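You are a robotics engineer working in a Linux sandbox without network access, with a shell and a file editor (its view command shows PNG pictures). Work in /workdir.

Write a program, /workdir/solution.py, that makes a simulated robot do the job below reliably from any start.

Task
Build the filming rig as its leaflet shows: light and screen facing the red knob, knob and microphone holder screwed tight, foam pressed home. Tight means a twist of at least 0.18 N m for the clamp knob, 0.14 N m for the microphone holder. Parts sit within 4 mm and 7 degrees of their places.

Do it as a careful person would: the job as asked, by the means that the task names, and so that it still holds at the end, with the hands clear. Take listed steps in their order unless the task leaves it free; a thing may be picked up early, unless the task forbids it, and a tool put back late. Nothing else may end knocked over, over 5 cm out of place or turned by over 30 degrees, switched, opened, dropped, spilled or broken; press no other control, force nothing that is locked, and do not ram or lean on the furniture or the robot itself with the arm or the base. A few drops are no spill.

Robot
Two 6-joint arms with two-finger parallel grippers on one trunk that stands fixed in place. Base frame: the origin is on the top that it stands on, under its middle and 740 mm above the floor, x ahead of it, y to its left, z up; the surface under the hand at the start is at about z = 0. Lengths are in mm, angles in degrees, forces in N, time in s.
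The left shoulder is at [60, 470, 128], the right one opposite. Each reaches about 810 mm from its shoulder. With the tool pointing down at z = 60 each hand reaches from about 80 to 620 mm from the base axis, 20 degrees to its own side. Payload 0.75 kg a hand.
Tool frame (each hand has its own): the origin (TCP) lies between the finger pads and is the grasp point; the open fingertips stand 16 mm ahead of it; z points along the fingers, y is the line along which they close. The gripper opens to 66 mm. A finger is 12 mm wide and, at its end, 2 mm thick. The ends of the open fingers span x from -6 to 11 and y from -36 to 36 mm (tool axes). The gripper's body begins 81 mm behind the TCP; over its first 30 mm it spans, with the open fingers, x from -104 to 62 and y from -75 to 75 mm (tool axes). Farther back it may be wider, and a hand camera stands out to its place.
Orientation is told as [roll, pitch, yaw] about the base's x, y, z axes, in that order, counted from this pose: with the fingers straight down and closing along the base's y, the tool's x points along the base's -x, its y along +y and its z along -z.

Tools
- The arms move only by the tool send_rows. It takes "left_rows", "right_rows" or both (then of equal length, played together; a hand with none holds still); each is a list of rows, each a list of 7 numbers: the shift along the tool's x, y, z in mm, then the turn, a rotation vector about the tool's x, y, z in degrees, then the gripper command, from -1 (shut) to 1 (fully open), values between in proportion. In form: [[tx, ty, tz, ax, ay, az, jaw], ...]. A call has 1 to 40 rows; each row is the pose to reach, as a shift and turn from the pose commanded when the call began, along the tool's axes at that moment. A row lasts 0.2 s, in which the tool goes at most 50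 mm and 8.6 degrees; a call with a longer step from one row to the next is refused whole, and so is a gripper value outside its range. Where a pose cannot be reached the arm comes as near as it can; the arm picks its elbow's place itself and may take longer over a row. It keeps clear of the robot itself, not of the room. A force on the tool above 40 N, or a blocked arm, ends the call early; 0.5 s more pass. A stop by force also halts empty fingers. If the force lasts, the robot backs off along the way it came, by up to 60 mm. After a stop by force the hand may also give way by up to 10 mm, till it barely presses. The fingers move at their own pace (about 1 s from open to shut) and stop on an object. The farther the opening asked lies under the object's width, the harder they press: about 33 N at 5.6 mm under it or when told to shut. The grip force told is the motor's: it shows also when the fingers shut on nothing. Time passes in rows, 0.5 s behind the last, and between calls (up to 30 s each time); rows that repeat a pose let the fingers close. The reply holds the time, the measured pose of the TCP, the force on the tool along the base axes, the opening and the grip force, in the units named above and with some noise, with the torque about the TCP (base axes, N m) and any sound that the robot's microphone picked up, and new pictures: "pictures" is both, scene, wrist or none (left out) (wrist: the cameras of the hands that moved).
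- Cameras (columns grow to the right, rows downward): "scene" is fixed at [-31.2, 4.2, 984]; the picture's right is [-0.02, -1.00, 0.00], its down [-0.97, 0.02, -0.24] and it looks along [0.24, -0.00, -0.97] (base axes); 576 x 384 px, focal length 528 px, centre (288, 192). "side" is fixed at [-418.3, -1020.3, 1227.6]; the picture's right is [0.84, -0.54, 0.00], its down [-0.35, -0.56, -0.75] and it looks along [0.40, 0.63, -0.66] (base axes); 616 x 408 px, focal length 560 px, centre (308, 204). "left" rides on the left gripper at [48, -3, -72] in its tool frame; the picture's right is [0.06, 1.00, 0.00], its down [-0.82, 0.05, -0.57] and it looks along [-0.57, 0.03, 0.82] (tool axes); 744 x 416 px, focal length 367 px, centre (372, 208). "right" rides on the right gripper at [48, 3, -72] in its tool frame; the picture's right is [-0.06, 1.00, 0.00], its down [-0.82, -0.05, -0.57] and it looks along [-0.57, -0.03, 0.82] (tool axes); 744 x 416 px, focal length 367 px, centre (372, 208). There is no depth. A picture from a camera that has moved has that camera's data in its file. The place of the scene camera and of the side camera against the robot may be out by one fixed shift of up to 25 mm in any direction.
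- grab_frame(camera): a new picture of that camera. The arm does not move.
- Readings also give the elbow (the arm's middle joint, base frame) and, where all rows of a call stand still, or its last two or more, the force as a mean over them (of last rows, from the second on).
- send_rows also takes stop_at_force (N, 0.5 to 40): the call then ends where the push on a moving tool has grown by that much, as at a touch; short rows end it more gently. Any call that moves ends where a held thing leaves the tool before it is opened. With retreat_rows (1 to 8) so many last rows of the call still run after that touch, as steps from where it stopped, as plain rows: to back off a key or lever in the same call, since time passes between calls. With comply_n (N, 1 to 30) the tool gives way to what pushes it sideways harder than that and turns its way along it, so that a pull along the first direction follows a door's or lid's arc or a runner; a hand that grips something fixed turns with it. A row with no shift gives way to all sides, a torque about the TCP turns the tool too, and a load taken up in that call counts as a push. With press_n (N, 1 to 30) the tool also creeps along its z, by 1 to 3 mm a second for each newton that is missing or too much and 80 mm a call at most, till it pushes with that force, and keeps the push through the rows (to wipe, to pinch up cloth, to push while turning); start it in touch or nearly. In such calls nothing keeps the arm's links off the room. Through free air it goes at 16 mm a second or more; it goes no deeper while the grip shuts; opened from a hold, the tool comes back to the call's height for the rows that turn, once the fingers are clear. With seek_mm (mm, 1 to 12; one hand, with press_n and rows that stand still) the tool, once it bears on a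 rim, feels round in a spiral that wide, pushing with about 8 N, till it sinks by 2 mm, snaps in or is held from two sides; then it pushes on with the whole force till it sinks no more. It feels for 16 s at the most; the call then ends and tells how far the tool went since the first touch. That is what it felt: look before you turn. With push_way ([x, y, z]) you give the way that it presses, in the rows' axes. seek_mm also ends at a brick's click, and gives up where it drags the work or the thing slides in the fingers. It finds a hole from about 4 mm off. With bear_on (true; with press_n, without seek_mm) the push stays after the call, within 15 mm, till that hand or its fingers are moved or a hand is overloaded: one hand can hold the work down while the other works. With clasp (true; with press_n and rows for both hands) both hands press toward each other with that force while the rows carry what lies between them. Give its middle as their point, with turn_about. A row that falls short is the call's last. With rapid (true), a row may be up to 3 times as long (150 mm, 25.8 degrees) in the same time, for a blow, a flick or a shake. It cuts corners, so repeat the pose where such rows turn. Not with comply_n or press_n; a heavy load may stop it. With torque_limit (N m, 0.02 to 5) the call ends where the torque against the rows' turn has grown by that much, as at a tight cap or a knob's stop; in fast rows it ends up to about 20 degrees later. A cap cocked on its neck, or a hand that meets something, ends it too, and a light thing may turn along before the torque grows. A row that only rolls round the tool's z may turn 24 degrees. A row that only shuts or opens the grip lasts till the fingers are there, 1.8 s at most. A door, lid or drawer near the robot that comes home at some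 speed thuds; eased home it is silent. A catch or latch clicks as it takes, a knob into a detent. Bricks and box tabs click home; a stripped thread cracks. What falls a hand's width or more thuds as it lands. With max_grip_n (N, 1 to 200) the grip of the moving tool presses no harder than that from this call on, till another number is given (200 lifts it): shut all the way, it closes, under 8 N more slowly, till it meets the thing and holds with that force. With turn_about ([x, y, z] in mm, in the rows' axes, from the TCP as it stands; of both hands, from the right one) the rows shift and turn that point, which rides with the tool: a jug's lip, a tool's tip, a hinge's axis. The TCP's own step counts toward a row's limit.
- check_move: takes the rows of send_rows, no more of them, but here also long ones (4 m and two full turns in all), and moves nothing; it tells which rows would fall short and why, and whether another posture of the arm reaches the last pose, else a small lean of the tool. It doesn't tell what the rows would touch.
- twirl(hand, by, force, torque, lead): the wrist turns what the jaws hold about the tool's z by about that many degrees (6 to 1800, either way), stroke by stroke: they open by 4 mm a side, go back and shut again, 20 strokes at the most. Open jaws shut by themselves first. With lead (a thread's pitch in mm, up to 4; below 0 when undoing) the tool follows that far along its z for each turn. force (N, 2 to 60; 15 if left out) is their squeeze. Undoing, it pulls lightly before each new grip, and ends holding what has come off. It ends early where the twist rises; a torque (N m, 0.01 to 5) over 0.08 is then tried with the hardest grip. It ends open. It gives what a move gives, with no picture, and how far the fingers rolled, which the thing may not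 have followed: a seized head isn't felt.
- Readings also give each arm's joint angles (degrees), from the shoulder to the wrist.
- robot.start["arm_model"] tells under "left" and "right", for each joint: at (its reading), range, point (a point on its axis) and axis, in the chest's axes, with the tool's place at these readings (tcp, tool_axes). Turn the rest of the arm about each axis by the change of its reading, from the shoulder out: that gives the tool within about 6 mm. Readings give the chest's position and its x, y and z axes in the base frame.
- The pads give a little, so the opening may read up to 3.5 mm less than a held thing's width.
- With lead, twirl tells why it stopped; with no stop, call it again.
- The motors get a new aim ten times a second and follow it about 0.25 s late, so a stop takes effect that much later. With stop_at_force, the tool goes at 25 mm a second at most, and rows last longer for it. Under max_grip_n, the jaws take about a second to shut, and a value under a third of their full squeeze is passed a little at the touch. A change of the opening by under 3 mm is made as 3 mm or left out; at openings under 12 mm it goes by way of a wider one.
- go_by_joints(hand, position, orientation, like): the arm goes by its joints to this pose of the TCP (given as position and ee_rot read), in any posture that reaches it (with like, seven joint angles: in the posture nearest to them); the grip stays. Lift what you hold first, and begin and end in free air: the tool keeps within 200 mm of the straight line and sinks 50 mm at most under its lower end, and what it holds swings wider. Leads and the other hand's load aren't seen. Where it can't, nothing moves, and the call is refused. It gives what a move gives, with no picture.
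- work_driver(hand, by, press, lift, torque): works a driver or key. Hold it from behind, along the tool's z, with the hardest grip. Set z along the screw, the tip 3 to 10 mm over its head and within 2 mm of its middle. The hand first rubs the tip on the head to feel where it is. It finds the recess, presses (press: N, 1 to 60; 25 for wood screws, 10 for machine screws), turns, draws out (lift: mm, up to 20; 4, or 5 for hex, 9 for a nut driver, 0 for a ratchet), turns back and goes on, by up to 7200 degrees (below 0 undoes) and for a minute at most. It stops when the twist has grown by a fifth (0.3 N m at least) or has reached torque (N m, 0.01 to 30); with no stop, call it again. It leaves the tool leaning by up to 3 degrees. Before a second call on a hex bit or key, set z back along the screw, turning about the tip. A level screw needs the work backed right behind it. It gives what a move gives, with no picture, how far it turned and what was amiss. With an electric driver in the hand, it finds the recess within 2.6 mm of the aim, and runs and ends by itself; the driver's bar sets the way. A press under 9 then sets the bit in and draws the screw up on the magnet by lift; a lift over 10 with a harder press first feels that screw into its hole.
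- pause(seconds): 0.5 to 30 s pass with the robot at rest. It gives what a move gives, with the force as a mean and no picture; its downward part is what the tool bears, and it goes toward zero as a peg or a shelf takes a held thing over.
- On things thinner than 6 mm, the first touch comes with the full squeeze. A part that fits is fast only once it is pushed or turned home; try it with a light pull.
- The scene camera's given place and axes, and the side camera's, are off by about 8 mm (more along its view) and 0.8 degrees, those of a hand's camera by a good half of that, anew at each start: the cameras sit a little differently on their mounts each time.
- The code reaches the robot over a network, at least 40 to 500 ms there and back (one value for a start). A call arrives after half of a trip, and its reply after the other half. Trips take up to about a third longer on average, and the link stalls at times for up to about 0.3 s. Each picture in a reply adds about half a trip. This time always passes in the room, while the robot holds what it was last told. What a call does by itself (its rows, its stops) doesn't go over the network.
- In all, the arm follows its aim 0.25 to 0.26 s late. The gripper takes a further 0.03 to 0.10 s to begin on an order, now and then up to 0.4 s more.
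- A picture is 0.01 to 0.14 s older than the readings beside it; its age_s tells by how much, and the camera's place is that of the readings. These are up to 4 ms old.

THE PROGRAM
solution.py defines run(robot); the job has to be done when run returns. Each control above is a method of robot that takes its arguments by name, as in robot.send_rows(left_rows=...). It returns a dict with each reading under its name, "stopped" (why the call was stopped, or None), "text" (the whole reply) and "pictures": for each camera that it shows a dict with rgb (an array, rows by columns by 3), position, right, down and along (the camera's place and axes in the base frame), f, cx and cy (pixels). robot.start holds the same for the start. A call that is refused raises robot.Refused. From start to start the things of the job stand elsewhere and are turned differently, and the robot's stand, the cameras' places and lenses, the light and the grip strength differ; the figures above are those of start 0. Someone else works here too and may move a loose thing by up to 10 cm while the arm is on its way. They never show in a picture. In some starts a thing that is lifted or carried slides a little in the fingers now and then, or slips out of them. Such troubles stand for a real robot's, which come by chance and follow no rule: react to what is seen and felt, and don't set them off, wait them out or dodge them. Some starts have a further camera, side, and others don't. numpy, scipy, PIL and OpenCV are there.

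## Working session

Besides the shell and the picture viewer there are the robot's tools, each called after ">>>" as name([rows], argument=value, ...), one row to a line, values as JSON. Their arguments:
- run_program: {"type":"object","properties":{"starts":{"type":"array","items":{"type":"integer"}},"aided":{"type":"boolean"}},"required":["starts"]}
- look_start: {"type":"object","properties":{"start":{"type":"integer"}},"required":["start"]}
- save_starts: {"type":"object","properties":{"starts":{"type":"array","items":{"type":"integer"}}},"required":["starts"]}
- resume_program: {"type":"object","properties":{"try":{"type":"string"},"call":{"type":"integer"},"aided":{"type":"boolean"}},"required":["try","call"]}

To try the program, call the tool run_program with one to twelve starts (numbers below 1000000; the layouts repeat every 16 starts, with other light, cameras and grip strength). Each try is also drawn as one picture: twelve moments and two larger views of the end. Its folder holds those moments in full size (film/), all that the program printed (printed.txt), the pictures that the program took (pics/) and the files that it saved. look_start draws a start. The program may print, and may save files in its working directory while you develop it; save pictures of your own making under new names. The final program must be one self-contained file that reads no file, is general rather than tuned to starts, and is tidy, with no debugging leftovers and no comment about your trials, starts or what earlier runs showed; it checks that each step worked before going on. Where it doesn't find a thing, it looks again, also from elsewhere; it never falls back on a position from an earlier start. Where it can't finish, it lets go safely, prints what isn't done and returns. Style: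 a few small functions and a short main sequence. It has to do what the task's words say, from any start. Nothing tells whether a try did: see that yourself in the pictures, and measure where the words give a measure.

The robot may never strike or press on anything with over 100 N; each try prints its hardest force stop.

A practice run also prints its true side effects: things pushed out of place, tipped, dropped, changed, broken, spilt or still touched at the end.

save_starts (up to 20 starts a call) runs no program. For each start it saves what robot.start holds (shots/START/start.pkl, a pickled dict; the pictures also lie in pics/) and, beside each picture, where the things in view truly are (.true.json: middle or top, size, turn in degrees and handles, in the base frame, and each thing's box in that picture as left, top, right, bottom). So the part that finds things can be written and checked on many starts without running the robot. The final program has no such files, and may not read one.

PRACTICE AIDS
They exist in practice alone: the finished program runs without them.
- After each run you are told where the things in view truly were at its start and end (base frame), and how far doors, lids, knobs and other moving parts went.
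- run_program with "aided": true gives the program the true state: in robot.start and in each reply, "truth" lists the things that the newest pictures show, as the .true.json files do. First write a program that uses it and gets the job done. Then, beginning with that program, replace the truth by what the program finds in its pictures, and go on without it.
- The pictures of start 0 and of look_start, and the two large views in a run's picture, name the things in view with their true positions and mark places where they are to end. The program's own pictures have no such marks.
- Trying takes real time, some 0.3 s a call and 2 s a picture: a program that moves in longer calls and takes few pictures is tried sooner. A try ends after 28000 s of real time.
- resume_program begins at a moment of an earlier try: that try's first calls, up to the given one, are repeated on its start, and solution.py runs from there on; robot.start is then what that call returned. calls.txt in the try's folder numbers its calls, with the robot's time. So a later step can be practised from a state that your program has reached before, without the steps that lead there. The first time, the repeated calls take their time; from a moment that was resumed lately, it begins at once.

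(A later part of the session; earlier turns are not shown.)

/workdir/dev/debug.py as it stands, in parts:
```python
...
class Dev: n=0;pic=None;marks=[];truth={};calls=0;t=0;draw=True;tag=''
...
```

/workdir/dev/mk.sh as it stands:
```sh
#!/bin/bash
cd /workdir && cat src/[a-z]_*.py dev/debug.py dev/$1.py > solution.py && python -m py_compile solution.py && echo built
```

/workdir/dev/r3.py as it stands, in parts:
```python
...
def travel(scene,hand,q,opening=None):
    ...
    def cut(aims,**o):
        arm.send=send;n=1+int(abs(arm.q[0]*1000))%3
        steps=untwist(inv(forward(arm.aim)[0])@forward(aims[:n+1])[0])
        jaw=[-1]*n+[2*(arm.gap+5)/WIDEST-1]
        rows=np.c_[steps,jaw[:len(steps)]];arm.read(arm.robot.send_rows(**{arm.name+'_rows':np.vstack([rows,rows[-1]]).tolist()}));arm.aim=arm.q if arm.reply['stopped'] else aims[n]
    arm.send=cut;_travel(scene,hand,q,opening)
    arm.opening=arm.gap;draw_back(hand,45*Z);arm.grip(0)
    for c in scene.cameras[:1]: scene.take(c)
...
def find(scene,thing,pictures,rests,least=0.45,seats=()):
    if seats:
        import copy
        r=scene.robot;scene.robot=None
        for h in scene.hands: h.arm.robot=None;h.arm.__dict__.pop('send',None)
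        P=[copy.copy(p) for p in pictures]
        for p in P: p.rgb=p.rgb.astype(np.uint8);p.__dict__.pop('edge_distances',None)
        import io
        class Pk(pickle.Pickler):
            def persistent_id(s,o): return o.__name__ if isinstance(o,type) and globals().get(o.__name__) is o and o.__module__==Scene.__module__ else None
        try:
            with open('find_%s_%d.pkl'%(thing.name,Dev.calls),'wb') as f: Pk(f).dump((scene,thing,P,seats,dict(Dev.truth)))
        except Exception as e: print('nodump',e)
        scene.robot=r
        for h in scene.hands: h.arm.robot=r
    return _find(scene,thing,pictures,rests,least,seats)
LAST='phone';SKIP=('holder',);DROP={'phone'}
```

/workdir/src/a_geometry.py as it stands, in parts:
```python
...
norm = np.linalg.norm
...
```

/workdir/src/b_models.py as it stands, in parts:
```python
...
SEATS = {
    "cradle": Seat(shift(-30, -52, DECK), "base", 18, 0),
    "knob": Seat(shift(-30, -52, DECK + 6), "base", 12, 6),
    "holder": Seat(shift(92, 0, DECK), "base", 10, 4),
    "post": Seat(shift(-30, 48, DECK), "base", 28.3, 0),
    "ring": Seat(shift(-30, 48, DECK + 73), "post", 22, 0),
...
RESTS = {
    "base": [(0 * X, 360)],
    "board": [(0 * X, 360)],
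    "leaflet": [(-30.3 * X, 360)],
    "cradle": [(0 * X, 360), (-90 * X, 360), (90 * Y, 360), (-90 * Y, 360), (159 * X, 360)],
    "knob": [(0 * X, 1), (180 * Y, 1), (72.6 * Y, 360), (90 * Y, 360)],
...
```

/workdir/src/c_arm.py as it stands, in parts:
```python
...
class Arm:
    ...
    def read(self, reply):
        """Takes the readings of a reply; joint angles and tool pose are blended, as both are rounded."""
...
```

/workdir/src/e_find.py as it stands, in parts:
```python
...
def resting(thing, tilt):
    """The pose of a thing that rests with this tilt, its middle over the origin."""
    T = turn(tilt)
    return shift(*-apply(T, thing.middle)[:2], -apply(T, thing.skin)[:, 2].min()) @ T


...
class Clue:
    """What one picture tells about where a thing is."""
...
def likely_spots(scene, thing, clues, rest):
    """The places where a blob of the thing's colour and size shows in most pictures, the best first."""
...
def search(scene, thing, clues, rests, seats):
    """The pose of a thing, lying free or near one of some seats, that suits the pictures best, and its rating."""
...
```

>>> run_program(starts=[112,113,114,115,116,118,119,120,121,122,123,124], aided=true)

```text
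start 112: the program ran to its end; ended at 781 s after 338 calls; force stops 0; side effects: none; picture: runs/042_start112/film.png
truly, at the start (base frame, mm): filming rig base middle [272.0, -69.0, 22.0], turned 179.0 degrees; square post middle [181.0, 113.0, 60.0], turned -56.0 degrees; ring light middle [261.0, 227.0, 104.0], turned -56.0 degrees; phone cradle middle [43.0, -121.0, 17.0], turned -34.0 degrees; phone middle [208.0, 191.0, 47.0], turned -56.0 degrees; microphone middle [277.0, 94.0, 45.0], turned -21.0 degrees; clamp knob middle [281.0, -249.0, 13.0], turned 106.0 degrees; microphone holder middle [147.0, -244.0, 14.0], turned -112.0 degrees; foam cover middle [369.0, -291.0, 21.0], turned -9.0 degrees; leaflet middle [525.0, -94.0, 133.0], turned -89.0 degrees; parts board middle [208.0, 191.0, 20.0], turned -56.0 degrees
truly, at the end (base frame, mm): filming rig base middle [272.0, -69.0, 22.0], turned 180.0 degrees; square post middle [301.0, -117.0, 64.0], turned -90.0 degrees; ring light middle [301.0, -117.0, 175.0], turned 179.0 degrees; phone cradle middle [302.0, -41.0, 33.0], turned 179.0 degrees; phone middle [273.0, 169.0, 29.0], turned -54.0 degrees; microphone middle [278.0, 84.0, 45.0], turned -6.0 degrees; clamp knob middle [302.0, -17.0, 35.0], turned 145.0 degrees; microphone holder middle [147.0, -244.0, 14.0], turned -112.0 degrees; foam cover middle [369.0, -291.0, 21.0], turned -9.0 degrees; parts board middle [207.0, 191.0, 20.0], turned -56.0 degrees; leaflet middle [525.0, -94.0, 133.0], turned -89.0 degrees

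start 113: the program ran to its end; ended at 801 s after 310 calls; force stops 0; side effects: none; picture: runs/042_start113/film.png
truly, at the start (base frame, mm): filming rig base middle [328.0, -37.0, 22.0], turned -80.0 degrees; square post middle [304.0, 176.0, 60.0], turned -90.0 degrees; ring light middle [434.0, 225.0, 104.0], turned -90.0 degrees; phone cradle middle [214.0, -368.0, 17.0], turned -113.0 degrees; phone middle [369.0, 226.0, 47.0], turned -90.0 degrees; microphone middle [211.0, 200.0, 45.0], turned -52.0 degrees; clamp knob middle [477.0, -185.0, 13.0], turned -105.0 degrees; microphone holder middle [308.0, -279.0, 14.0], turned 2.0 degrees; foam cover middle [173.0, -195.0, 21.0], turned 72.0 degrees; parts board middle [369.0, 226.0, 20.0], turned -90.0 degrees; leaflet middle [616.0, -215.0, 133.0], turned -89.0 degrees
truly, at the end (base frame, mm): filming rig base middle [329.0, -37.0, 22.0], turned -80.0 degrees; square post middle [371.0, 0.0, 64.0], turned -170.0 degrees; ring light middle [371.0, 0.0, 175.0], turned -80.0 degrees; phone cradle middle [295.0, -13.0, 33.0], turned -80.0 degrees; phone middle [349.0, 273.0, 36.0], turned -101.0 degrees; microphone middle [211.0, 200.0, 45.0], turned -52.0 degrees; clamp knob middle [272.0, -17.0, 35.0], turned 26.0 degrees; microphone holder middle [308.0, -279.0, 14.0], turned 2.0 degrees; foam cover middle [173.0, -195.0, 21.0], turned 72.0 degrees; parts board middle [370.0, 226.0, 20.0], turned -90.0 degrees

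start 114: the program ran to its end; ended at 768 s after 312 calls; force stops 0; side effects: none; picture: runs/042_start114/film.png
truly, at the start (base frame, mm): filming rig base middle [212.0, -42.0, 22.0], turned -2.0 degrees; square post middle [261.0, 107.0, 60.0], turned -83.0 degrees; ring light middle [384.0, 172.0, 104.0], turned -83.0 degrees; phone cradle middle [439.0, -15.0, 17.0], turned -10.0 degrees; phone middle [320.0, 164.0, 47.0], turned -83.0 degrees; microphone middle [198.0, 269.0, 45.0], turned 75.0 degrees; clamp knob middle [402.0, -123.0, 13.0], turned 176.0 degrees; microphone holder middle [423.0, -282.0, 14.0], turned 118.0 degrees; foam cover middle [246.0, -198.0, 21.0], turned 3.0 degrees; parts board middle [320.0, 164.0, 20.0], turned -83.0 degrees; leaflet middle [618.0, -152.0, 133.0], turned -88.0 degrees
truly, at the end (base frame, mm): filming rig base middle [212.0, -42.0, 22.0], turned -2.0 degrees; square post middle [184.0, 7.0, 64.0], turned -92.0 degrees; ring light middle [183.0, 7.0, 175.0], turned -2.0 degrees; phone cradle middle [182.0, -71.0, 33.0], turned -2.0 degrees; phone middle [444.0, 68.0, 12.0], turned -106.0 degrees; microphone middle [198.0, 269.0, 45.0], turned 75.0 degrees; clamp knob middle [181.0, -93.0, 35.0], turned -145.0 degrees; microphone holder middle [423.0, -282.0, 14.0], turned 118.0 degrees; foam cover middle [246.0, -198.0, 21.0], turned 3.0 degrees; parts board middle [319.0, 165.0, 20.0], turned -83.0 degrees; leaflet middle [618.0, -152.0, 133.0], turned -88.0 degrees

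start 115: the program ran to its end; ended at 931 s after 390 calls; force stops 0; side effects: none; picture: runs/042_start115/film.png
truly, at the start (base frame, mm): filming rig base middle [375.0, -47.0, 22.0], turned 92.0 degrees; square post middle [391.0, 168.0, 60.0], turned -72.0 degrees; ring light middle [499.0, 256.0, 104.0], turned -72.0 degrees; phone cradle middle [299.0, -250.0, 17.0], turned -154.0 degrees; phone middle [437.0, 236.0, 47.0], turned -72.0 degrees; microphone middle [202.0, 245.0, 45.0], turned 104.0 degrees; clamp knob middle [109.0, -232.0, 13.0], turned 163.0 degrees; microphone holder middle [244.0, 61.0, 14.0], turned 54.0 degrees; foam cover middle [392.0, -248.0, 21.0], turned -143.0 degrees; parts board middle [437.0, 236.0, 20.0], turned -72.0 degrees; leaflet middle [628.0, -158.0, 133.0], turned -89.0 degrees
truly, at the end (base frame, mm): filming rig base middle [375.0, -47.0, 22.0], turned 92.0 degrees; square post middle [329.0, -79.0, 64.0], turned -177.0 degrees; ring light middle [329.0, -79.0, 175.0], turned 93.0 degrees; phone cradle middle [406.0, -76.0, 33.0], turned 92.0 degrees; phone middle [454.0, 258.0, 29.0], turned -72.0 degrees; microphone middle [202.0, 245.0, 45.0], turned 104.0 degrees; clamp knob middle [428.0, -75.0, 35.0], turned -98.0 degrees; microphone holder middle [244.0, 61.0, 14.0], turned 54.0 degrees; foam cover middle [392.0, -248.0, 21.0], turned -143.0 degrees; parts board middle [437.0, 236.0, 20.0], turned -72.0 degrees; leaflet middle [628.0, -158.0, 133.0], turned -89.0 degrees

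start 116: the program ran to its end; ended at 723 s after 310 calls; force stops 0; side effects: none; picture: runs/042_start116/film.png
truly, at the start (base frame, mm): filming rig base middle [328.0, 12.0, 22.0], turned -179.0 degrees; square post middle [380.0, 169.0, 60.0], turned -88.0 degrees; ring light middle [509.0, 223.0, 104.0], turned -88.0 degrees; phone cradle middle [239.0, -199.0, 17.0], turned -128.0 degrees; phone middle [444.0, 221.0, 47.0], turned -88.0 degrees; microphone middle [223.0, 194.0, 45.0], turned 148.0 degrees; clamp knob middle [319.0, -350.0, 13.0], turned 63.0 degrees; microphone holder middle [380.0, -164.0, 14.0], turned 93.0 degrees; foam cover middle [426.0, -287.0, 21.0], turned 131.0 degrees; parts board middle [444.0, 221.0, 20.0], turned -88.0 degrees; leaflet middle [612.0, -156.0, 133.0], turned -96.0 degrees
truly, at the end (base frame, mm): filming rig base middle [328.0, 12.0, 22.0], turned -179.0 degrees; square post middle [359.0, -36.0, 64.0], turned -179.0 degrees; ring light middle [359.0, -36.0, 175.0], turned -179.0 degrees; phone cradle middle [357.0, 41.0, 33.0], turned -179.0 degrees; phone middle [482.0, 199.0, 42.0], turned -80.0 degrees; microphone middle [223.0, 194.0, 45.0], turned 148.0 degrees; clamp knob middle [357.0, 64.0, 35.0], turned -75.0 degrees; microphone holder middle [380.0, -164.0, 14.0], turned 93.0 degrees; foam cover middle [426.0, -287.0, 21.0], turned 131.0 degrees; parts board middle [444.0, 221.0, 20.0], turned -88.0 degrees; leaflet middle [612.0, -156.0, 133.0], turned -96.0 degrees

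start 118: the program ran to its end; ended at 683 s after 291 calls; force stops 0; side effects: none; picture: runs/042_start118/film.png
truly, at the start (base frame, mm): filming rig base middle [188.0, -101.0, 22.0], turned -64.0 degrees; square post middle [385.0, 166.0, 60.0], turned -61.0 degrees; ring light middle [475.0, 272.0, 104.0], turned -61.0 degrees; phone cradle middle [456.0, 30.0, 17.0], turned 57.0 degrees; phone middle [418.0, 241.0, 47.0], turned -61.0 degrees; microphone middle [244.0, 254.0, 45.0], turned 5.0 degrees; clamp knob middle [326.0, -414.0, 13.0], turned 54.0 degrees; microphone holder middle [392.0, -71.0, 14.0], turned 97.0 degrees; foam cover middle [196.0, -296.0, 21.0], turned 85.0 degrees; parts board middle [418.0, 241.0, 20.0], turned -61.0 degrees; leaflet middle [628.0, -160.0, 133.0], turned -87.0 degrees
truly, at the end (base frame, mm): filming rig base middle [189.0, -101.0, 22.0], turned -64.0 degrees; square post middle [219.0, -53.0, 64.0], turned -153.0 degrees; ring light middle [219.0, -54.0, 175.0], turned -64.0 degrees; phone cradle middle [149.0, -87.0, 33.0], turned -64.0 degrees; phone middle [417.0, 246.0, 47.0], turned -61.0 degrees; microphone middle [244.0, 254.0, 45.0], turned 5.0 degrees; clamp knob middle [129.0, -97.0, 35.0], turned 27.0 degrees; microphone holder middle [392.0, -71.0, 14.0], turned 97.0 degrees; foam cover middle [196.0, -296.0, 21.0], turned 85.0 degrees; parts board middle [418.0, 241.0, 20.0], turned -61.0 degrees

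start 119: the program ran to its end; ended at 863 s after 328 calls; force stops 0; side effects: none; picture: runs/042_start119/film.png
truly, at the start (base frame, mm): filming rig base middle [234.0, -30.0, 22.0], turned 176.0 degrees; square post middle [364.0, 168.0, 60.0], turned -69.0 degrees; ring light middle [468.0, 260.0, 104.0], turned -69.0 degrees; phone cradle middle [305.0, -421.0, 17.0], turned 46.0 degrees; phone middle [407.0, 237.0, 47.0], turned -69.0 degrees; microphone middle [229.0, 204.0, 45.0], turned 3.0 degrees; clamp knob middle [109.0, -256.0, 13.0], turned 178.0 degrees; microphone holder middle [385.0, -171.0, 14.0], turned -50.0 degrees; foam cover middle [415.0, -312.0, 21.0], turned -145.0 degrees; parts board middle [407.0, 237.0, 20.0], turned -69.0 degrees; leaflet middle [601.0, -125.0, 133.0], turned -92.0 degrees
truly, at the end (base frame, mm): filming rig base middle [234.0, -31.0, 22.0], turned 176.0 degrees; square post middle [261.0, -82.0, 64.0], turned 176.0 degrees; ring light middle [261.0, -89.0, 175.0], turned 176.0 degrees; phone cradle middle [266.0, -4.0, 33.0], turned 176.0 degrees; phone middle [403.0, 238.0, 47.0], turned -68.0 degrees; microphone middle [229.0, 204.0, 45.0], turned 3.0 degrees; clamp knob middle [268.0, 19.0, 35.0], turned -58.0 degrees; microphone holder middle [385.0, -171.0, 14.0], turned -50.0 degrees; foam cover middle [415.0, -312.0, 21.0], turned -145.0 degrees; parts board middle [404.0, 237.0, 20.0], turned -68.0 degrees; leaflet middle [601.0, -125.0, 133.0], turned -92.0 degrees

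start 120: the program ran to its end; ended at 729 s after 334 calls; force stops 0; side effects: none; picture: runs/042_start120/film.png
truly, at the start (base frame, mm): filming rig base middle [211.0, -48.0, 22.0], turned 9.0 degrees; square post middle [218.0, 136.0, 60.0], turned -94.0 degrees; ring light middle [351.0, 177.0, 104.0], turned -94.0 degrees; phone cradle middle [147.0, -277.0, 17.0], turned -56.0 degrees; phone middle [286.0, 182.0, 47.0], turned -94.0 degrees; microphone middle [147.0, 112.0, 45.0], turned -156.0 degrees; clamp knob middle [366.0, -392.0, 13.0], turned -177.0 degrees; microphone holder middle [262.0, -261.0, 14.0], turned 103.0 degrees; foam cover middle [326.0, -269.0, 21.0], turned -4.0 degrees; parts board middle [286.0, 182.0, 20.0], turned -94.0 degrees; leaflet middle [528.0, -138.0, 133.0], turned -89.0 degrees
truly, at the end (base frame, mm): filming rig base middle [211.0, -48.0, 22.0], turned 9.0 degrees; square post middle [174.0, -5.0, 64.0], turned -81.0 degrees; ring light middle [174.0, -5.0, 175.0], turned 9.0 degrees; phone cradle middle [186.0, -82.0, 33.0], turned 8.0 degrees; phone middle [287.0, 181.0, 47.0], turned -94.0 degrees; microphone middle [147.0, 112.0, 45.0], turned -156.0 degrees; clamp knob middle [189.0, -104.0, 35.0], turned 33.0 degrees; microphone holder middle [262.0, -261.0, 14.0], turned 103.0 degrees; foam cover middle [326.0, -269.0, 21.0], turned -4.0 degrees; parts board middle [285.0, 182.0, 20.0], turned -94.0 degrees; leaflet middle [528.0, -138.0, 133.0], turned -89.0 degrees

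start 121: the program ran to its end; ended at 848 s after 346 calls; force stops 0; side effects: none; picture: runs/042_start121/film.png
truly, at the start (base frame, mm): filming rig base middle [352.0, -18.0, 22.0], turned -96.0 degrees; square post middle [384.0, 221.0, 60.0], turned -105.0 degrees; ring light middle [523.0, 236.0, 104.0], turned -105.0 degrees; phone cradle middle [180.0, -127.0, 17.0], turned -162.0 degrees; phone middle [460.0, 253.0, 47.0], turned -105.0 degrees; microphone middle [511.0, 70.0, 45.0], turned 65.0 degrees; clamp knob middle [281.0, -371.0, 13.0], turned 63.0 degrees; microphone holder middle [308.0, -427.0, 14.0], turned 179.0 degrees; foam cover middle [375.0, -250.0, 21.0], turned -118.0 degrees; parts board middle [460.0, 253.0, 20.0], turned -105.0 degrees; leaflet middle [608.0, -236.0, 133.0], turned -86.0 degrees
truly, at the end (base frame, mm): filming rig base middle [351.0, -19.0, 22.0], turned -96.0 degrees; square post middle [403.0, 6.0, 64.0], turned 84.0 degrees; ring light middle [402.0, 5.0, 175.0], turned -96.0 degrees; phone cradle middle [325.0, 15.0, 33.0], turned -97.0 degrees; phone middle [410.0, 241.0, 37.0], turned -105.0 degrees; microphone middle [511.0, 70.0, 45.0], turned 65.0 degrees; clamp knob middle [303.0, 17.0, 35.0], turned -99.0 degrees; microphone holder middle [308.0, -427.0, 14.0], turned 179.0 degrees; foam cover middle [375.0, -250.0, 21.0], turned -118.0 degrees; parts board middle [460.0, 253.0, 20.0], turned -105.0 degrees

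start 122: the program ran to its end; ended at 930 s after 368 calls; force stops 0; side effects: none; picture: runs/042_start122/film.png
truly, at the start (base frame, mm): filming rig base middle [288.0, -129.0, 22.0], turned -31.0 degrees; square post middle [279.0, 87.0, 60.0], turned -61.0 degrees; ring light middle [369.0, 193.0, 104.0], turned -61.0 degrees; phone cradle middle [276.0, -388.0, 17.0], turned -66.0 degrees; phone middle [312.0, 162.0, 47.0], turned -61.0 degrees; microphone middle [532.0, 236.0, 45.0], turned 21.0 degrees; clamp knob middle [473.0, -86.0, 13.0], turned -141.0 degrees; microphone holder middle [365.0, -473.0, 14.0], turned 65.0 degrees; foam cover middle [433.0, -310.0, 21.0], turned -63.0 degrees; parts board middle [312.0, 162.0, 20.0], turned -61.0 degrees; leaflet middle [631.0, -183.0, 133.0], turned -89.0 degrees
truly, at the end (base frame, mm): filming rig base middle [288.0, -129.0, 22.0], turned -31.0 degrees; square post middle [287.0, -72.0, 64.0], turned -121.0 degrees; ring light middle [287.0, -72.0, 175.0], turned -31.0 degrees; phone cradle middle [247.0, -139.0, 33.0], turned -31.0 degrees; phone middle [310.0, 163.0, 47.0], turned -61.0 degrees; microphone middle [532.0, 236.0, 45.0], turned 21.0 degrees; clamp knob middle [235.0, -158.0, 35.0], turned -63.0 degrees; microphone holder middle [365.0, -473.0, 14.0], turned 65.0 degrees; foam cover middle [433.0, -310.0, 21.0], turned -63.0 degrees; parts board middle [312.0, 162.0, 20.0], turned -61.0 degrees

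start 123: the program ran to its end; ended at 784 s after 357 calls; force stops 0; side effects: none; picture: runs/042_start123/film.png
truly, at the start (base frame, mm): filming rig base middle [270.0, -80.0, 22.0], turned 18.0 degrees; square post middle [358.0, 242.0, 60.0], turned -123.0 degrees; ring light middle [495.0, 213.0, 104.0], turned -123.0 degrees; phone cradle middle [216.0, -286.0, 17.0], turned -36.0 degrees; phone middle [440.0, 248.0, 47.0], turned -123.0 degrees; microphone middle [212.0, 200.0, 45.0], turned 35.0 degrees; clamp knob middle [428.0, -313.0, 13.0], turned 176.0 degrees; microphone holder middle [336.0, -268.0, 14.0], turned 25.0 degrees; foam cover middle [417.0, -249.0, 21.0], turned -103.0 degrees; parts board middle [440.0, 248.0, 20.0], turned -123.0 degrees; leaflet middle [585.0, -289.0, 133.0], turned -93.0 degrees
truly, at the end (base frame, mm): filming rig base middle [270.0, -80.0, 22.0], turned 18.0 degrees; square post middle [226.0, -43.0, 64.0], turned 18.0 degrees; ring light middle [226.0, -43.0, 175.0], turned 18.0 degrees; phone cradle middle [251.0, -117.0, 33.0], turned 18.0 degrees; phone middle [431.0, 228.0, 47.0], turned -123.0 degrees; microphone middle [212.0, 200.0, 45.0], turned 35.0 degrees; clamp knob middle [258.0, -138.0, 35.0], turned 93.0 degrees; microphone holder middle [336.0, -268.0, 14.0], turned 25.0 degrees; foam cover middle [417.0, -249.0, 21.0], turned -103.0 degrees; parts board middle [440.0, 248.0, 20.0], turned -123.0 degrees; leaflet middle [585.0, -289.0, 133.0], turned -93.0 degrees

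start 124: the program ran to its end; ended at 614 s after 309 calls; force stops 0; side effects: none; picture: runs/042_start124/film.png
truly, at the start (base frame, mm): filming rig base middle [212.0, 21.0, 22.0], turned 79.0 degrees; square post middle [372.0, 209.0, 60.0], turned -105.0 degrees; ring light middle [511.0, 224.0, 104.0], turned -105.0 degrees; phone cradle middle [284.0, -207.0, 17.0], turned 74.0 degrees; phone middle [448.0, 241.0, 47.0], turned -105.0 degrees; microphone middle [402.0, 88.0, 45.0], turned -99.0 degrees; clamp knob middle [170.0, -260.0, 13.0], turned 158.0 degrees; microphone holder middle [386.0, -228.0, 14.0], turned -1.0 degrees; foam cover middle [123.0, -198.0, 21.0], turned -80.0 degrees; leaflet middle [560.0, -131.0, 133.0], turned -86.0 degrees; parts board middle [448.0, 241.0, 20.0], turned -105.0 degrees
truly, at the end (base frame, mm): filming rig base middle [212.0, 21.0, 22.0], turned 79.0 degrees; square post middle [372.0, 209.0, 60.0], turned -105.0 degrees; ring light middle [511.0, 224.0, 104.0], turned -105.0 degrees; phone cradle middle [284.0, -207.0, 17.0], turned 74.0 degrees; phone middle [448.0, 241.0, 47.0], turned -105.0 degrees; microphone middle [402.0, 88.0, 45.0], turned -99.0 degrees; clamp knob middle [170.0, -260.0, 13.0], turned 158.0 degrees; microphone holder middle [386.0, -228.0, 14.0], turned -1.0 degrees; foam cover middle [123.0, -198.0, 21.0], turned -80.0 degrees; parts board middle [448.0, 241.0, 20.0], turned -105.0 degrees
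```

```bash
cd /workdir; cat > dev/rec.sh <<'E'
#!/bin/bash
for d in $(ls -d /workdir/runs/$1_start* | sort -V); do echo "== $(basename $d)"; sed -n '/DROPPED/,$p' $d/printed.txt | grep -E "DROPPED|refound|scoop |SETBACK|RESULT|Error|marks" | grep -v INJECTED | sed -E "s/^\[[0-9]+ [0-9]+s\] *//; s/'name': //; s/'size': \[[^]]*\], //; s/, 'box.*//; s/\.0([],])/\1/g" | cut -c1-${W:-110} | head -${N:-8}; grep -h RESULT $d/printed.txt | tail -1; done
E
chmod +x dev/rec.sh; N=6 dev/rec.sh 042
```

```text
== 042_start112
[325 752s] RESULT ring True
== 042_start113
[296 762s] RESULT ring True
== 042_start114
[299 733s] RESULT ring True
== 042_start115
[376 892s] RESULT ring True
== 042_start116
[295 690s] RESULT ring True
== 042_start118
[279 647s] RESULT ring True
== 042_start119
[314 826s] RESULT ring True
== 042_start120
[322 704s] RESULT ring True
== 042_start121
[333 810s] RESULT ring True
== 042_start122
[354 892s] RESULT ring True
== 042_start123
[344 754s] RESULT ring True
== 042_start124
[307 608s] RESULT phone False
```

```bash
cd /workdir; tail -8 runs/042_start112/printed.txt | cut -c1-200; echo; grep -v "pic \|trials\|settle" runs/042_start124/printed.txt | cut -c1-150 | head -40; echo;  sed -n '/CHECKPOINT post/,/RESULT ring/p' runs/042_start119/printed.txt | grep -v "pic \|trials\|settle\|socket" | cut -c1-170
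```

```text
    self.must(self.send(fine[marks] + lead(fine[marks], ways)))
    ~~~~~~~~~^^^^^^^^^^^^^^^^^^^^^^^^^^^^^^^^^^^^^^^^^^^^^^^^^^
  File "solution.py", line 536, in must
    if reply["stopped"]:
       ~~~~~^^^^^^^^^^^
TypeError: 'NoneType' object is not subscriptable
85.01516091
                                                                                                                                                                                                        

[14 20s]     spot base False [214.33  13.87  21.7 ] [ 0.    0.   77.64] 0.71
[14 20s] find base 0.71 [214.33  13.87  -0.7 ] [ 0.    0.   77.64]
[14 20s]     spot board False [454.96 232.53  20.  ] [  -0.   -0. -105.] 0.53
[14 20s] find board 0.53 [454.96 232.53   0.  ] [  -0.   -0. -105.]
[44 118s]     spot leaflet False [538.21 -27.37 131.88] [-24.28  22.8  -84.21] 0.59
[44 118s]     spot leaflet False [386.21 675.78 131.88] [-30.3   0.    0. ] 0.42
[44 118s]     spot leaflet False [-176.84 -200.45  131.88] [-23.75 -23.75  87.71] 0.53
[44 118s]     spot leaflet False [-175.77 -118.74  131.88] [-23.75 -23.75  87.71] 0.49
[44 118s] find leaflet 0.53 [ -98.63 -200.45    1.01] [-23.75 -23.75  87.71]
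[44 118s]     spot foam False [ 123.46 -198.98   21.  ] [0. 0. 0.] 0.84
[44 118s] find foam 0.84 [ 123.46 -198.98    0.  ] [0. 0. 0.]
[44 118s]     spot knob False [ 170.57 -261.17   13.  ] [0. 0. 0.] 0.76
[44 118s] find knob 0.76 [ 170.57 -261.17    0.  ] [0. 0. 0.]
[44 118s]     spot cradle False [ 285.55 -208.73   17.  ] [ 0.    0.   74.04] 0.7
[44 118s] find cradle 0.7 [ 307.28 -214.95    0.  ] [ 0.    0.   74.04]
[44 118s]     spot microphone False [404.26  87.37  44.35] [0. 0. 0.] 0.77
[44 118s]     spot microphone False [ 284.1  -197.86   15.23] [-115.      9.05  129.3 ] 0.25
[44 118s]     spot microphone False [ 58.54 381.36  15.23] [  98.12   34.17 -110.32] 0.19
[44 118s]     spot microphone False [513.28 200.89  27.23] [-63.33  64.94  71.2 ] 0.31
[44 118s]     spot microphone False [405.98  61.06  15.23] [-63.66  64.74  71.58] 0.18
[44 118s]     spot microphone False [  70.44 -383.8    15.23] [-13.51  82.51  15.19] 0.21
[44 118s] find microphone 0.77 [404.26  87.37   0.  ] [0. 0. 0.]
[44 118s]     spot holder False [ 274.53 -219.62   14.  ] [-114.02   16.47  122.27] 0.32
[44 118s]     spot holder False [ 388.02 -229.4    14.  ] [-122.04    1.53  130.87] 0.61
[44 118s]     spot holder False [ 154.6  -429.84   32.  ] [0. 0. 0.] 0.23
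[44 118s]     spot holder False [150.98 436.83  32.  ] [0. 0. 0.] 0.17
[44 118s]     spot holder False [140.94 509.62  32.  ] [0. 0. 0.] 0.09
[44 118s]     spot holder False [518.33 217.82  32.  ] [0. 0. 0.] 0.19
[44 118s]     spot holder False [  13.97 -391.28   32.  ] [0. 0. 0.] 0.15
[44 118s]     spot holder False [631.8  310.93  32.  ] [0. 0. 0.] 0.08
[44 118s] find holder 0.61 [ 419.93 -230.2    11.77] [-122.04    1.53  130.87]
[44 118s] errors base [ 1.  0. -0.] boar [ 3. -0.  0.] post [ 3.  0. -1.] ring [ 2. -0. -1.] phon [ 3. -1. -0.] crad [ 2. -2.  0.] knob [ 1. -1.  0.] 
[45 138s] CHECKPOINT cradle
[45 138s] plan cradle 0 0 [inf inf inf inf inf inf inf inf] inf
Setback: the cradle can't be brought to its place from where it seems to be.
[45 138s] SETBACK the cradle can't be brought to its place from where it seems to be
Setback: the right hand has no free way.
[51 146s] SETBACK the right hand has no free way
Setback: the right hand has no free way.
[57 154s] SETBACK the right hand has no free way

[227 647s] CHECKPOINT post
[227 647s] plan post 28 37 [1.5] 1.45
[227 647s] leg left [   3.8    0.    86.6   -0.  -165.    -0. ] [263.25 -83.76  15.3 ]
[234 668s] at grasp [-0.44 -0.42  0.27  0.09  0.08 -0.38] [ 0.8 -1.6  4.2]
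[235 669s] gripped post 14.9 16 29.0
[237 671s] lifted [ 0.13 -0.17 -1.05 -0.79 -0.18  0.57] 14.9
[239 684s] vantage right 67 2.69 [ 196.73 -164.12  163.93]
[243 689s] hover [-1.    2.54 59.66  2.71  0.85  0.47] in hand [-17.35   0.55  85.71 119.45 120.32  13.62]
[247 696s] hover [-0.27 -0.34 33.8  -0.03  0.34 -0.06] in hand [-17.48   0.37  86.02 119.66 120.23  13.7 ]
[263 721s]   sink 32.6 40.0 33.22 [4. 3. 1. 4. 4. 2. 3. 3. 3. 2. 3. 3. 2. 2. 3. 1. 3.] 
[266 723s] lowered [-0.2   0.24  0.34  0.86  0.4  -0.14] in hand [-17.21   0.38  86.33 119.82 120.35  13.42]
[270 729s] inspect post [ 0.2   0.53  0.68  0.6  -0.39 -1.29] [0.66 0.88 0.39 0.53 0.4  0.52]
[270 729s] errors base [ 2. -2. -0.] crad [ 2. -2. -1.] knob [ 2. -2. -1.] post [ 1. -3. -1.] boar [ 4. -3.  0.] ring [ 3. -3. -1.] phon [ 4. -3.  0.] hold [ 2. -4. -0.] 
[270 729s] RESULT post True
[271 733s] CHECKPOINT ring
[271 733s] plan ring 120 174 [1.9] 1.9
[271 733s] leg left [  3.   -10.5  159.     0.   127.28 127.28] [262.7  -83.11  88.3 ]
[279 756s] at grasp [-0.77 -1.36  0.33 -0.03 -0.06 -0.03] [-3.2  2.4  2. ]
[280 758s] gripped ring 23.7 23 28.9
[282 760s] lifted [ 0.95  0.02  0.52  0.49 -0.82 -0.84] 23.5
[284 778s] vantage right 83 0.38 [ 293.56 -159.71  268.98]
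[288 782s] hover [-4.59 -2.13 52.88  0.68  2.44  1.2 ] in hand [   4.16 -159.11    9.98    1.52 -126.81 -127.67]
[294 796s] hover [ 1.41  0.61 28.09  0.03 -0.53  0.07] in hand [   3.25 -159.14   10.12   -1.06  126.62  127.62]
[297 801s] hover [-0.03 -0.12 27.66 -0.01 -0.08  0.02] in hand [   3.2  -159.11   10.02   -1.16  126.49  127.73]
[308 819s]   sink 26.46 27.5 26.74 [2. 3. 4. 2. 3. 3. 3. 3. 3. 3. 3. 4.] 
[310 819s] lowered [-0.1  -0.63  0.95 -0.02 -0.09  0.51] in hand [   3.05 -159.08    9.88    0.42 -126.6  -127.76]
[314 826s] inspect ring [-0.08  1.14  1.32 -4.84 -0.01  0.11] [0.43 0.46 0.36 0.12 0.17 0.2 ]
[314 826s] errors base [ 3. -3. -0.] crad [ 3. -3. -1.] knob [ 2. -3. -1.] post [ 3. -2. -1.] ring [ 2. -3. -1.] boar [ 3. -4.  0.] phon [ 3. -4.  0.] hold [ 2. -4. -0.] 
[314 826s] RESULT ring True
```

```bash
cd /workdir; python - <<'E'
import glob,re
import numpy as np
np.set_printoptions(precision=1,suppress=True,linewidth=200)
mid=dict(cradle=(0,22.6,17),post=(0,0,47.5),ring=(0,0,85),phone=(0,0,35),microphone=(0,0,44))
for part,m in mid.items():
    E=[];T=[]
    for d in sorted(glob.glob('runs/03[789]_start*')+glob.glob('runs/040_start*')):
        s=open(d+'/printed.txt').read()
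        x=re.findall(r'inspect %s \[(.*?)\]'%part,s);v=re.search(r'VERDICT.*%s \[(.*?)\]'%part[:4],s)
        if x and v:
            a=np.array(x[-1].split(),float);E.append((a[:3]+np.cross(np.radians(a[3:]),m))[:2]);T.append(np.array(v.group(1).split(),float)[:2])
    E=np.array(E);T=np.array(T);print(part,len(E),'est top',np.sort(np.linalg.norm(E,axis=1))[-5:],'true top',np.sort(np.linalg.norm(T,axis=1))[-5:],'bias',(T-E).mean(0),'sd',(T-E).std(0))
    if part=='phone': print(np.c_[E[:,0],T[:,0]].T)
E
grep -h "find leaflet" runs/03[789]_*/printed.txt runs/04[02]_*/printed.txt | wc -l; python - <<'E'
import glob,re,json
import numpy as np
tr={0:(525,-94),1:(616,-215),2:(618,-152),3:(628,-158),4:(612,-156),5:(618,-175),6:(628,-160),7:(601,-125),8:(528,-138),9:(608,-236),10:(631,-183),11:(585,-289),12:(560,-131),15:(626,-193)}
out=[]
for d in sorted(glob.glob('/workdir/runs/03[789]_start*')+glob.glob('/workdir/runs/04[02]_start*')):
    s=open(d+'/printed.txt').read();n=int(d.split('start')[1]);m=re.search(r'find leaflet (\S+) \[(.*?)\]',s)
    p=np.array(m.group(2).split(),float)
    out.append('%d:%s(%d,%d)'%(n,m.group(1),*(p[:2]+[96,0]-tr.get(n%16,(0,0)))))
print(' '.join(out))
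E
```

```text
cradle 36 est top [0.8 0.9 0.9 0.9 1.3] true top [1.4 1.4 1.4 2.  2.2] bias [-0.1  0.4] sd [0.5 0.6]
post 36 est top [1.  1.  1.1 1.1 1.3] true top [1.4 1.4 1.4 1.4 1.4] bias [-0.2 -0.2] sd [0.7 0.6]
ring 36 est top [1.  1.  1.3 1.3 1.4] true top [1.4 1.4 1.4 1.4 2. ] bias [-0.1 -0. ] sd [0.7 0.7]
phone 34 est top [1.5 1.6 1.7 1.8 1.9] true top [2.2 2.2 2.2 3.  3.2] bias [ 0.2 -0.3] sd [0.7 0.8]
[[-0.4 -0.1 -1.2  0.7  1.1  1.4  0.5 -1.8 -1.9 -0.4  1.5 -0.2  0.5  0.2  0.2 -0.1  1.4 -0.1 -0.   0.7  0.1  0.5 -0.5 -0.6  0.4  1.   1.5 -1.  -1.1  0.2 -0.   0.7  1.3 -1. ]
 [-1.   1.  -2.   1.   1.   3.   1.  -2.  -2.   1.   2.  -1.   0.   0.   0.   1.   1.   0.   0.   1.   0.   1.  -1.   1.   0.   2.   2.  -1.  -1.   0.   0.   3.   1.  -1. ]]
microphone 35 est top [0.9 0.9 0.9 1.  1.3] true top [1.4 1.4 1.4 1.4 1.4] bias [-0.2  0.2] sd [0.6 0.7]
48
17:0.8(-6,2) 18:0.74(0,-4) 19:0.81(-1,-9) 20:0.78(0,9) 21:0.7(1,3) 22:0.77(1,0) 28:0.81(2,-8) 7:0.82(0,0) 23:0.68(3,-5) 24:0.75(2,0) 25:0.8(2,-4) 26:0.78(2,0) 27:0.67(1,9) 30:0.82(626,-46) 32:0.81(-3,-1) 35:0.8(2,-2) 36:0.73(0,6) 44:0.83(2,-10) 45:0.8(451,-193) 47:0.79(3,3) 17:0.78(-7,2) 18:0.73(3,-5) 24:0.74(3,0) 26:0.82(0,0) 100:0.75(0,2) 101:0.62(5,107) 102:0.81(0,-2) 104:0.79(5,-7) 105:0.71(2,-7) 23:0.67(1,-5) 26:0.77(0,-2) 32:0.74(-3,-1) 47:0.8(3,2) 97:0.78(-3,0) 98:0.81(7,-1) 99:0.83(1,-5) 112:0.78(-5,0) 113:0.76(-2,-5) 114:0.8(9,-1) 115:0.81(0,-8) 116:0.76(5,8) 118:0.79(0,3) 119:0.75(0,-1) 120:0.76(5,-1) 121:0.67(1,-5) 122:0.74(2,-7) 123:0.75(0,6) 124:0.53(-562,-69)
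```

```bash
cd /workdir; cat dev/off.py | head -40; ls runs/042_start124/pics | head -5; cat runs/042_start124/pics/$(ls runs/042_start124/pics | grep 'left.json' | sed -n 5p) | tr -d ' \n' | cut -c1-400; echo; sed -n 18,21p runs/042_start124/calls.txt | cut -c1-200
```

```text
# offline helpers: rebuild survey pictures with calibrated cameras
import glob
exec(''.join(open(f).read() for f in sorted(glob.glob('/workdir/src/[a-z]_*.py'))+['/workdir/dev/debug.py']))
SURVEYS=sorted(glob.glob('/workdir/runs/00[89]_start*'),key=lambda f:int(f.split('start')[1]))
def survey(path):
    D=pickle.load(open(path+'/tape.pkl','rb'))
    class R: start=D['start']
    sc=Scene(R);shots=[o['pictures'][kw['camera']] for k,kw,o in D['tape'] if k=='grab_frame'][1:]
    nf=len(sc.cameras);n=(len(shots)-nf-4)//2;shots=shots[:nf]+shots[nf+2:nf+2+n]+shots[nf+4+n:]
    def views():
        for shot,v in zip(shots,D['views']):
            for h,q,g in zip(sc.hands,v['qs'],v['gs']): h.arm.q,h.arm.gap=q,g
            cam=[c for c in sc.cameras+[h.camera for h in sc.hands] if c.name==v['name']][0]
            R.grab_frame=lambda camera: dict(pictures={camera:shot})
            p=sc.take(cam)
            if cam.parent is sc.table: cam.local=v['C']
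            else:
                fit(p,cam.parent,[]);Dev.pics={};m=cam.parent.parent;m.local=v['C']@inv(cam.pose())@m.local
            p=sc.take(cam);p.pose=lambda C=v['C']:C
            yield p
    return sc,D,views()
def layout(s):
    class R: start=pickle.load(open(f'/workdir/shots/{s}/start.pkl','rb'))
    sc=Scene(R);Dev.truth={}
    for f in glob.glob(f'/workdir/shots/{s}/pics/*.true.json'):
        for t in json.load(open(f))['things']:
            if t['name'] in TRUE: Dev.truth[TRUE[t['name']]]=t
    Dev.truth.setdefault('board',dict(Dev.truth['phone'],foot_top_z=[0,0]))
    if s==14: Dev.truth['microphone']['yaw']+=90
    for n,t in sc.things.items(): t.put(sc.table,true_pose(t),np.zeros(6))
    return sc
def describe(l):
    G=l.grasp.pose;return '%s %s z%s y%s'%(l.hand.name[0],G[:3,3].round(),G[:3,2].round(1),G[:3,1].round(1))
from PIL import Image
def fits(run):
    out={}
    with open(run+'/fits.pkl','rb') as f:
        while 1:
            try: r=pickle.load(f)
            except EOFError: break
000_left.json
000_left.png
000_right.json
000_right.png
000_scene.json
{"position":[107.0,169.3,388.9],"right":[0.1009,0.9933,0.0563],"down":[0.7797,-0.114,0.6157],"along":[0.618,-0.0182,-0.786],"f":366.7,"cx":372.0,"cy":208.0,"age_s":0.034}

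18 30.5 s grab_frame
19 38.1 s send_rows
20 38.1 s grab_frame
21 44.3 s send_rows
```

```bash
cd /workdir; python - <<'E'
s=open('dev/r3.py').read()
s=s.replace("arm.aim=arm.q if arm.reply['stopped'] else aims[n]\n","arm.aim=arm.q if arm.reply['stopped'] else aims[n]\n        return dict(stopped=None)\n")
s=s.replace("    if seats:\n","    if seats or thing.name in DUMP:\n").replace("LAST='phone'","DUMP=();LAST='phone'")
open('dev/r3.py','w').write(s)
open('dev/r4.py','w').write(s+"DUMP=('leaflet',);SKIP=tuple(SEATS)\n")
open('dev/off2.py','w').write('''import glob
exec(''.join(open(f).read() for f in sorted(glob.glob('/workdir/src/[a-z]_*.py'))+['/workdir/dev/debug.py']))
Dev.draw=False
class Un(pickle.Unpickler):
    def persistent_load(s,n): return globals()[n]
def load(f):
    scene,thing,P,seats,truth=Un(open(f,'rb')).load();Dev.truth=truth;Dev.scene=scene
    for p in P: p.rgb=p.rgb.astype(np.float32)
    return scene,thing,P,seats
''')
E
dev/mk.sh r4
```

```text
built
```

>>> run_program(starts=[124,101,27,121], aided=true)

```text
start 124: the program ran to its end; ended at 125 s after 46 calls; force stops 0; side effects: none; picture: runs/043_start124/film.png
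truly, at the start (base frame, mm): filming rig base middle [212.0, 21.0, 22.0], turned 79.0 degrees; square post middle [372.0, 209.0, 60.0], turned -105.0 degrees; ring light middle [511.0, 224.0, 104.0], turned -105.0 degrees; phone cradle middle [284.0, -207.0, 17.0], turned 74.0 degrees; phone middle [448.0, 241.0, 47.0], turned -105.0 degrees; microphone middle [402.0, 88.0, 45.0], turned -99.0 degrees; clamp knob middle [170.0, -260.0, 13.0], turned 158.0 degrees; microphone holder middle [386.0, -228.0, 14.0], turned -1.0 degrees; foam cover middle [123.0, -198.0, 21.0], turned -80.0 degrees; leaflet middle [560.0, -131.0, 133.0], turned -86.0 degrees; parts board middle [448.0, 241.0, 20.0], turned -105.0 degrees
truly, at the end (base frame, mm): filming rig base middle [212.0, 21.0, 22.0], turned 79.0 degrees; square post middle [372.0, 209.0, 60.0], turned -105.0 degrees; ring light middle [511.0, 224.0, 104.0], turned -105.0 degrees; phone cradle middle [284.0, -207.0, 17.0], turned 74.0 degrees; phone middle [448.0, 241.0, 47.0], turned -105.0 degrees; microphone middle [402.0, 88.0, 45.0], turned -99.0 degrees; clamp knob middle [170.0, -260.0, 13.0], turned 158.0 degrees; microphone holder middle [386.0, -228.0, 14.0], turned -1.0 degrees; foam cover middle [123.0, -198.0, 21.0], turned -80.0 degrees; parts board middle [448.0, 241.0, 20.0], turned -105.0 degrees

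start 101: the program ran to its end; ended at 141 s after 46 calls; force stops 0; side effects: none; picture: runs/043_start101/film.png
truly, at the start (base frame, mm): filming rig base middle [244.0, -46.0, 22.0], turned -17.0 degrees; square post middle [395.0, 157.0, 60.0], turned -76.0 degrees; ring light middle [510.0, 236.0, 104.0], turned -76.0 degrees; phone cradle middle [335.0, -429.0, 17.0], turned 73.0 degrees; phone middle [446.0, 220.0, 47.0], turned -76.0 degrees; microphone middle [209.0, 176.0, 45.0], turned -174.0 degrees; clamp knob middle [199.0, -340.0, 13.0], turned -170.0 degrees; microphone holder middle [445.0, -130.0, 14.0], turned 45.0 degrees; foam cover middle [431.0, -383.0, 21.0], turned -78.0 degrees; parts board middle [446.0, 220.0, 20.0], turned -76.0 degrees; leaflet middle [618.0, -175.0, 133.0], turned -90.0 degrees
truly, at the end (base frame, mm): filming rig base middle [244.0, -46.0, 22.0], turned -17.0 degrees; square post middle [395.0, 157.0, 60.0], turned -76.0 degrees; ring light middle [510.0, 236.0, 104.0], turned -76.0 degrees; phone cradle middle [335.0, -429.0, 17.0], turned 73.0 degrees; phone middle [446.0, 220.0, 47.0], turned -76.0 degrees; microphone middle [209.0, 176.0, 45.0], turned -174.0 degrees; clamp knob middle [199.0, -340.0, 13.0], turned -170.0 degrees; microphone holder middle [445.0, -130.0, 14.0], turned 45.0 degrees; foam cover middle [431.0, -383.0, 21.0], turned -78.0 degrees; label feeder middle [260.0, 808.0, 38.0], turned -90.0 degrees; parts board middle [446.0, 220.0, 20.0], turned -76.0 degrees

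start 27: the program ran to its end; ended at 123 s after 46 calls; force stops 0; side effects: none; picture: runs/043_start27/film.png
truly, at the start (base frame, mm): filming rig base middle [270.0, -80.0, 22.0], turned 18.0 degrees; square post middle [358.0, 242.0, 60.0], turned -123.0 degrees; ring light middle [495.0, 213.0, 104.0], turned -123.0 degrees; phone cradle middle [216.0, -286.0, 17.0], turned -36.0 degrees; phone middle [440.0, 248.0, 47.0], turned -123.0 degrees; microphone middle [212.0, 200.0, 45.0], turned 35.0 degrees; clamp knob middle [428.0, -313.0, 13.0], turned 176.0 degrees; microphone holder middle [336.0, -268.0, 14.0], turned 25.0 degrees; foam cover middle [417.0, -249.0, 21.0], turned -103.0 degrees; leaflet middle [585.0, -289.0, 133.0], turned -93.0 degrees; parts board middle [440.0, 248.0, 20.0], turned -123.0 degrees
truly, at the end (base frame, mm): filming rig base middle [270.0, -80.0, 22.0], turned 18.0 degrees; square post middle [358.0, 242.0, 60.0], turned -123.0 degrees; ring light middle [495.0, 213.0, 104.0], turned -123.0 degrees; phone cradle middle [216.0, -286.0, 17.0], turned -36.0 degrees; phone middle [440.0, 248.0, 47.0], turned -123.0 degrees; microphone middle [212.0, 200.0, 45.0], turned 35.0 degrees; clamp knob middle [428.0, -313.0, 13.0], turned 176.0 degrees; microphone holder middle [336.0, -268.0, 14.0], turned 25.0 degrees; foam cover middle [417.0, -249.0, 21.0], turned -103.0 degrees; parts board middle [440.0, 248.0, 20.0], turned -123.0 degrees; leaflet middle [585.0, -289.0, 133.0], turned -93.0 degrees; label feeder middle [260.0, 808.0, 38.0], turned -90.0 degrees

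start 121: the program ran to its end; ended at 141 s after 46 calls; force stops 0; side effects: none; picture: runs/043_start121/film.png
truly, at the start (base frame, mm): filming rig base middle [352.0, -18.0, 22.0], turned -96.0 degrees; square post middle [384.0, 221.0, 60.0], turned -105.0 degrees; ring light middle [523.0, 236.0, 104.0], turned -105.0 degrees; phone cradle middle [180.0, -127.0, 17.0], turned -162.0 degrees; phone middle [460.0, 253.0, 47.0], turned -105.0 degrees; microphone middle [511.0, 70.0, 45.0], turned 65.0 degrees; clamp knob middle [281.0, -371.0, 13.0], turned 63.0 degrees; microphone holder middle [308.0, -427.0, 14.0], turned 179.0 degrees; foam cover middle [375.0, -250.0, 21.0], turned -118.0 degrees; parts board middle [460.0, 253.0, 20.0], turned -105.0 degrees; leaflet middle [608.0, -236.0, 133.0], turned -86.0 degrees
truly, at the end (base frame, mm): filming rig base middle [352.0, -18.0, 22.0], turned -96.0 degrees; square post middle [384.0, 221.0, 60.0], turned -105.0 degrees; ring light middle [523.0, 236.0, 104.0], turned -105.0 degrees; phone cradle middle [180.0, -127.0, 17.0], turned -162.0 degrees; phone middle [460.0, 253.0, 47.0], turned -105.0 degrees; microphone middle [511.0, 70.0, 45.0], turned 65.0 degrees; clamp knob middle [281.0, -371.0, 13.0], turned 63.0 degrees; microphone holder middle [308.0, -427.0, 14.0], turned 179.0 degrees; foam cover middle [375.0, -250.0, 21.0], turned -118.0 degrees; label feeder middle [260.0, 808.0, 38.0], turned -90.0 degrees; parts board middle [460.0, 253.0, 20.0], turned -105.0 degrees
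```

```bash
cd /workdir; ls runs/043*/find* ; grep -h "nodump\|find leaflet\|Error" runs/043*/printed.txt; cat > dev/tleaf.py <<'E'
exec(open('/workdir/dev/off2.py').read())
for f in sorted(glob.glob('/workdir/runs/043*/find_leaflet*')):
    scene,thing,P,seats=load(f);print(f[14:26],Dev.truth['leaflet']['centre'],Dev.truth['leaflet']['yaw'])
    clues=[Clue(scene,p,thing) for p in P];rest=resting(thing,RESTS['leaflet'][0][0])
    print(likely_spots(scene,thing,clues,rest)[:,:2].tolist())
    t=time.time();r,T=search(scene,thing,clues,RESTS['leaflet'],());print(r,time.time()-t)
E
python dev/tleaf.py
```

```text
runs/043_start101/find_leaflet_44.pkl
runs/043_start121/find_leaflet_44.pkl
runs/043_start124/find_leaflet_44.pkl
runs/043_start27/find_leaflet_44.pkl
[44 129s] find leaflet 0.6 [527.15 -68.43   1.01] [-23.75  23.75 -87.71]
[44 128s] find leaflet 0.68 [ 511.62 -242.28    1.01] [-24.28  22.8  -84.21]
[44 114s] find leaflet 0.53 [ -96.94 -212.34    1.01] [-23.75 -23.75  87.71]
[44 112s] find leaflet 0.76 [ 494.36 -280.97    1.01] [-23.19  24.69 -91.2 ]
043_start101 [618.0, -175.0, 133.0] -90.0
[[554.0, -92.0], [446.0, 568.0], [26.0, -158.0]]
[0 0s]     spot leaflet False [605.36 -68.43 131.88] [-23.75  23.75 -87.71] 0.6
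0.6032913582792009 1.3584413528442383
043_start121 [608.0, -236.0, 133.0] -86.0
[[572.0, -218.0], [452.0, 616.0], [-28.0, -146.0]]
[0 0s]     spot leaflet False [ 589.68 -237.36  131.88] [-24.28  22.8  -84.21] 0.68
0.6762912509892263 1.4039955139160156
043_start124 [560.0, -131.0, 133.0] -86.0
[[518.0, -56.0], [-160.0, -326.0], [398.0, 616.0]]
[0 0s]     spot leaflet False [538.21 -26.53 131.88] [-24.28  22.8  -84.21] 0.59
[0 0s]     spot leaflet False [-175.15 -212.34  131.88] [-23.75 -23.75  87.71] 0.53
[0 0s]     spot leaflet False [387.05 675.78 131.88] [-30.3   0.    0. ] 0.41
0.5310161081082742 3.2020480632781982
043_start27/ [585.0, -289.0, 133.0] -93.0
[[548.0, -200.0], [-160.0, -152.0], [458.0, 544.0]]
[0 0s]     spot leaflet False [ 572.42 -285.88  131.88] [-23.19  24.69 -91.2 ] 0.76
0.7614994532351198 1.455930233001709
```

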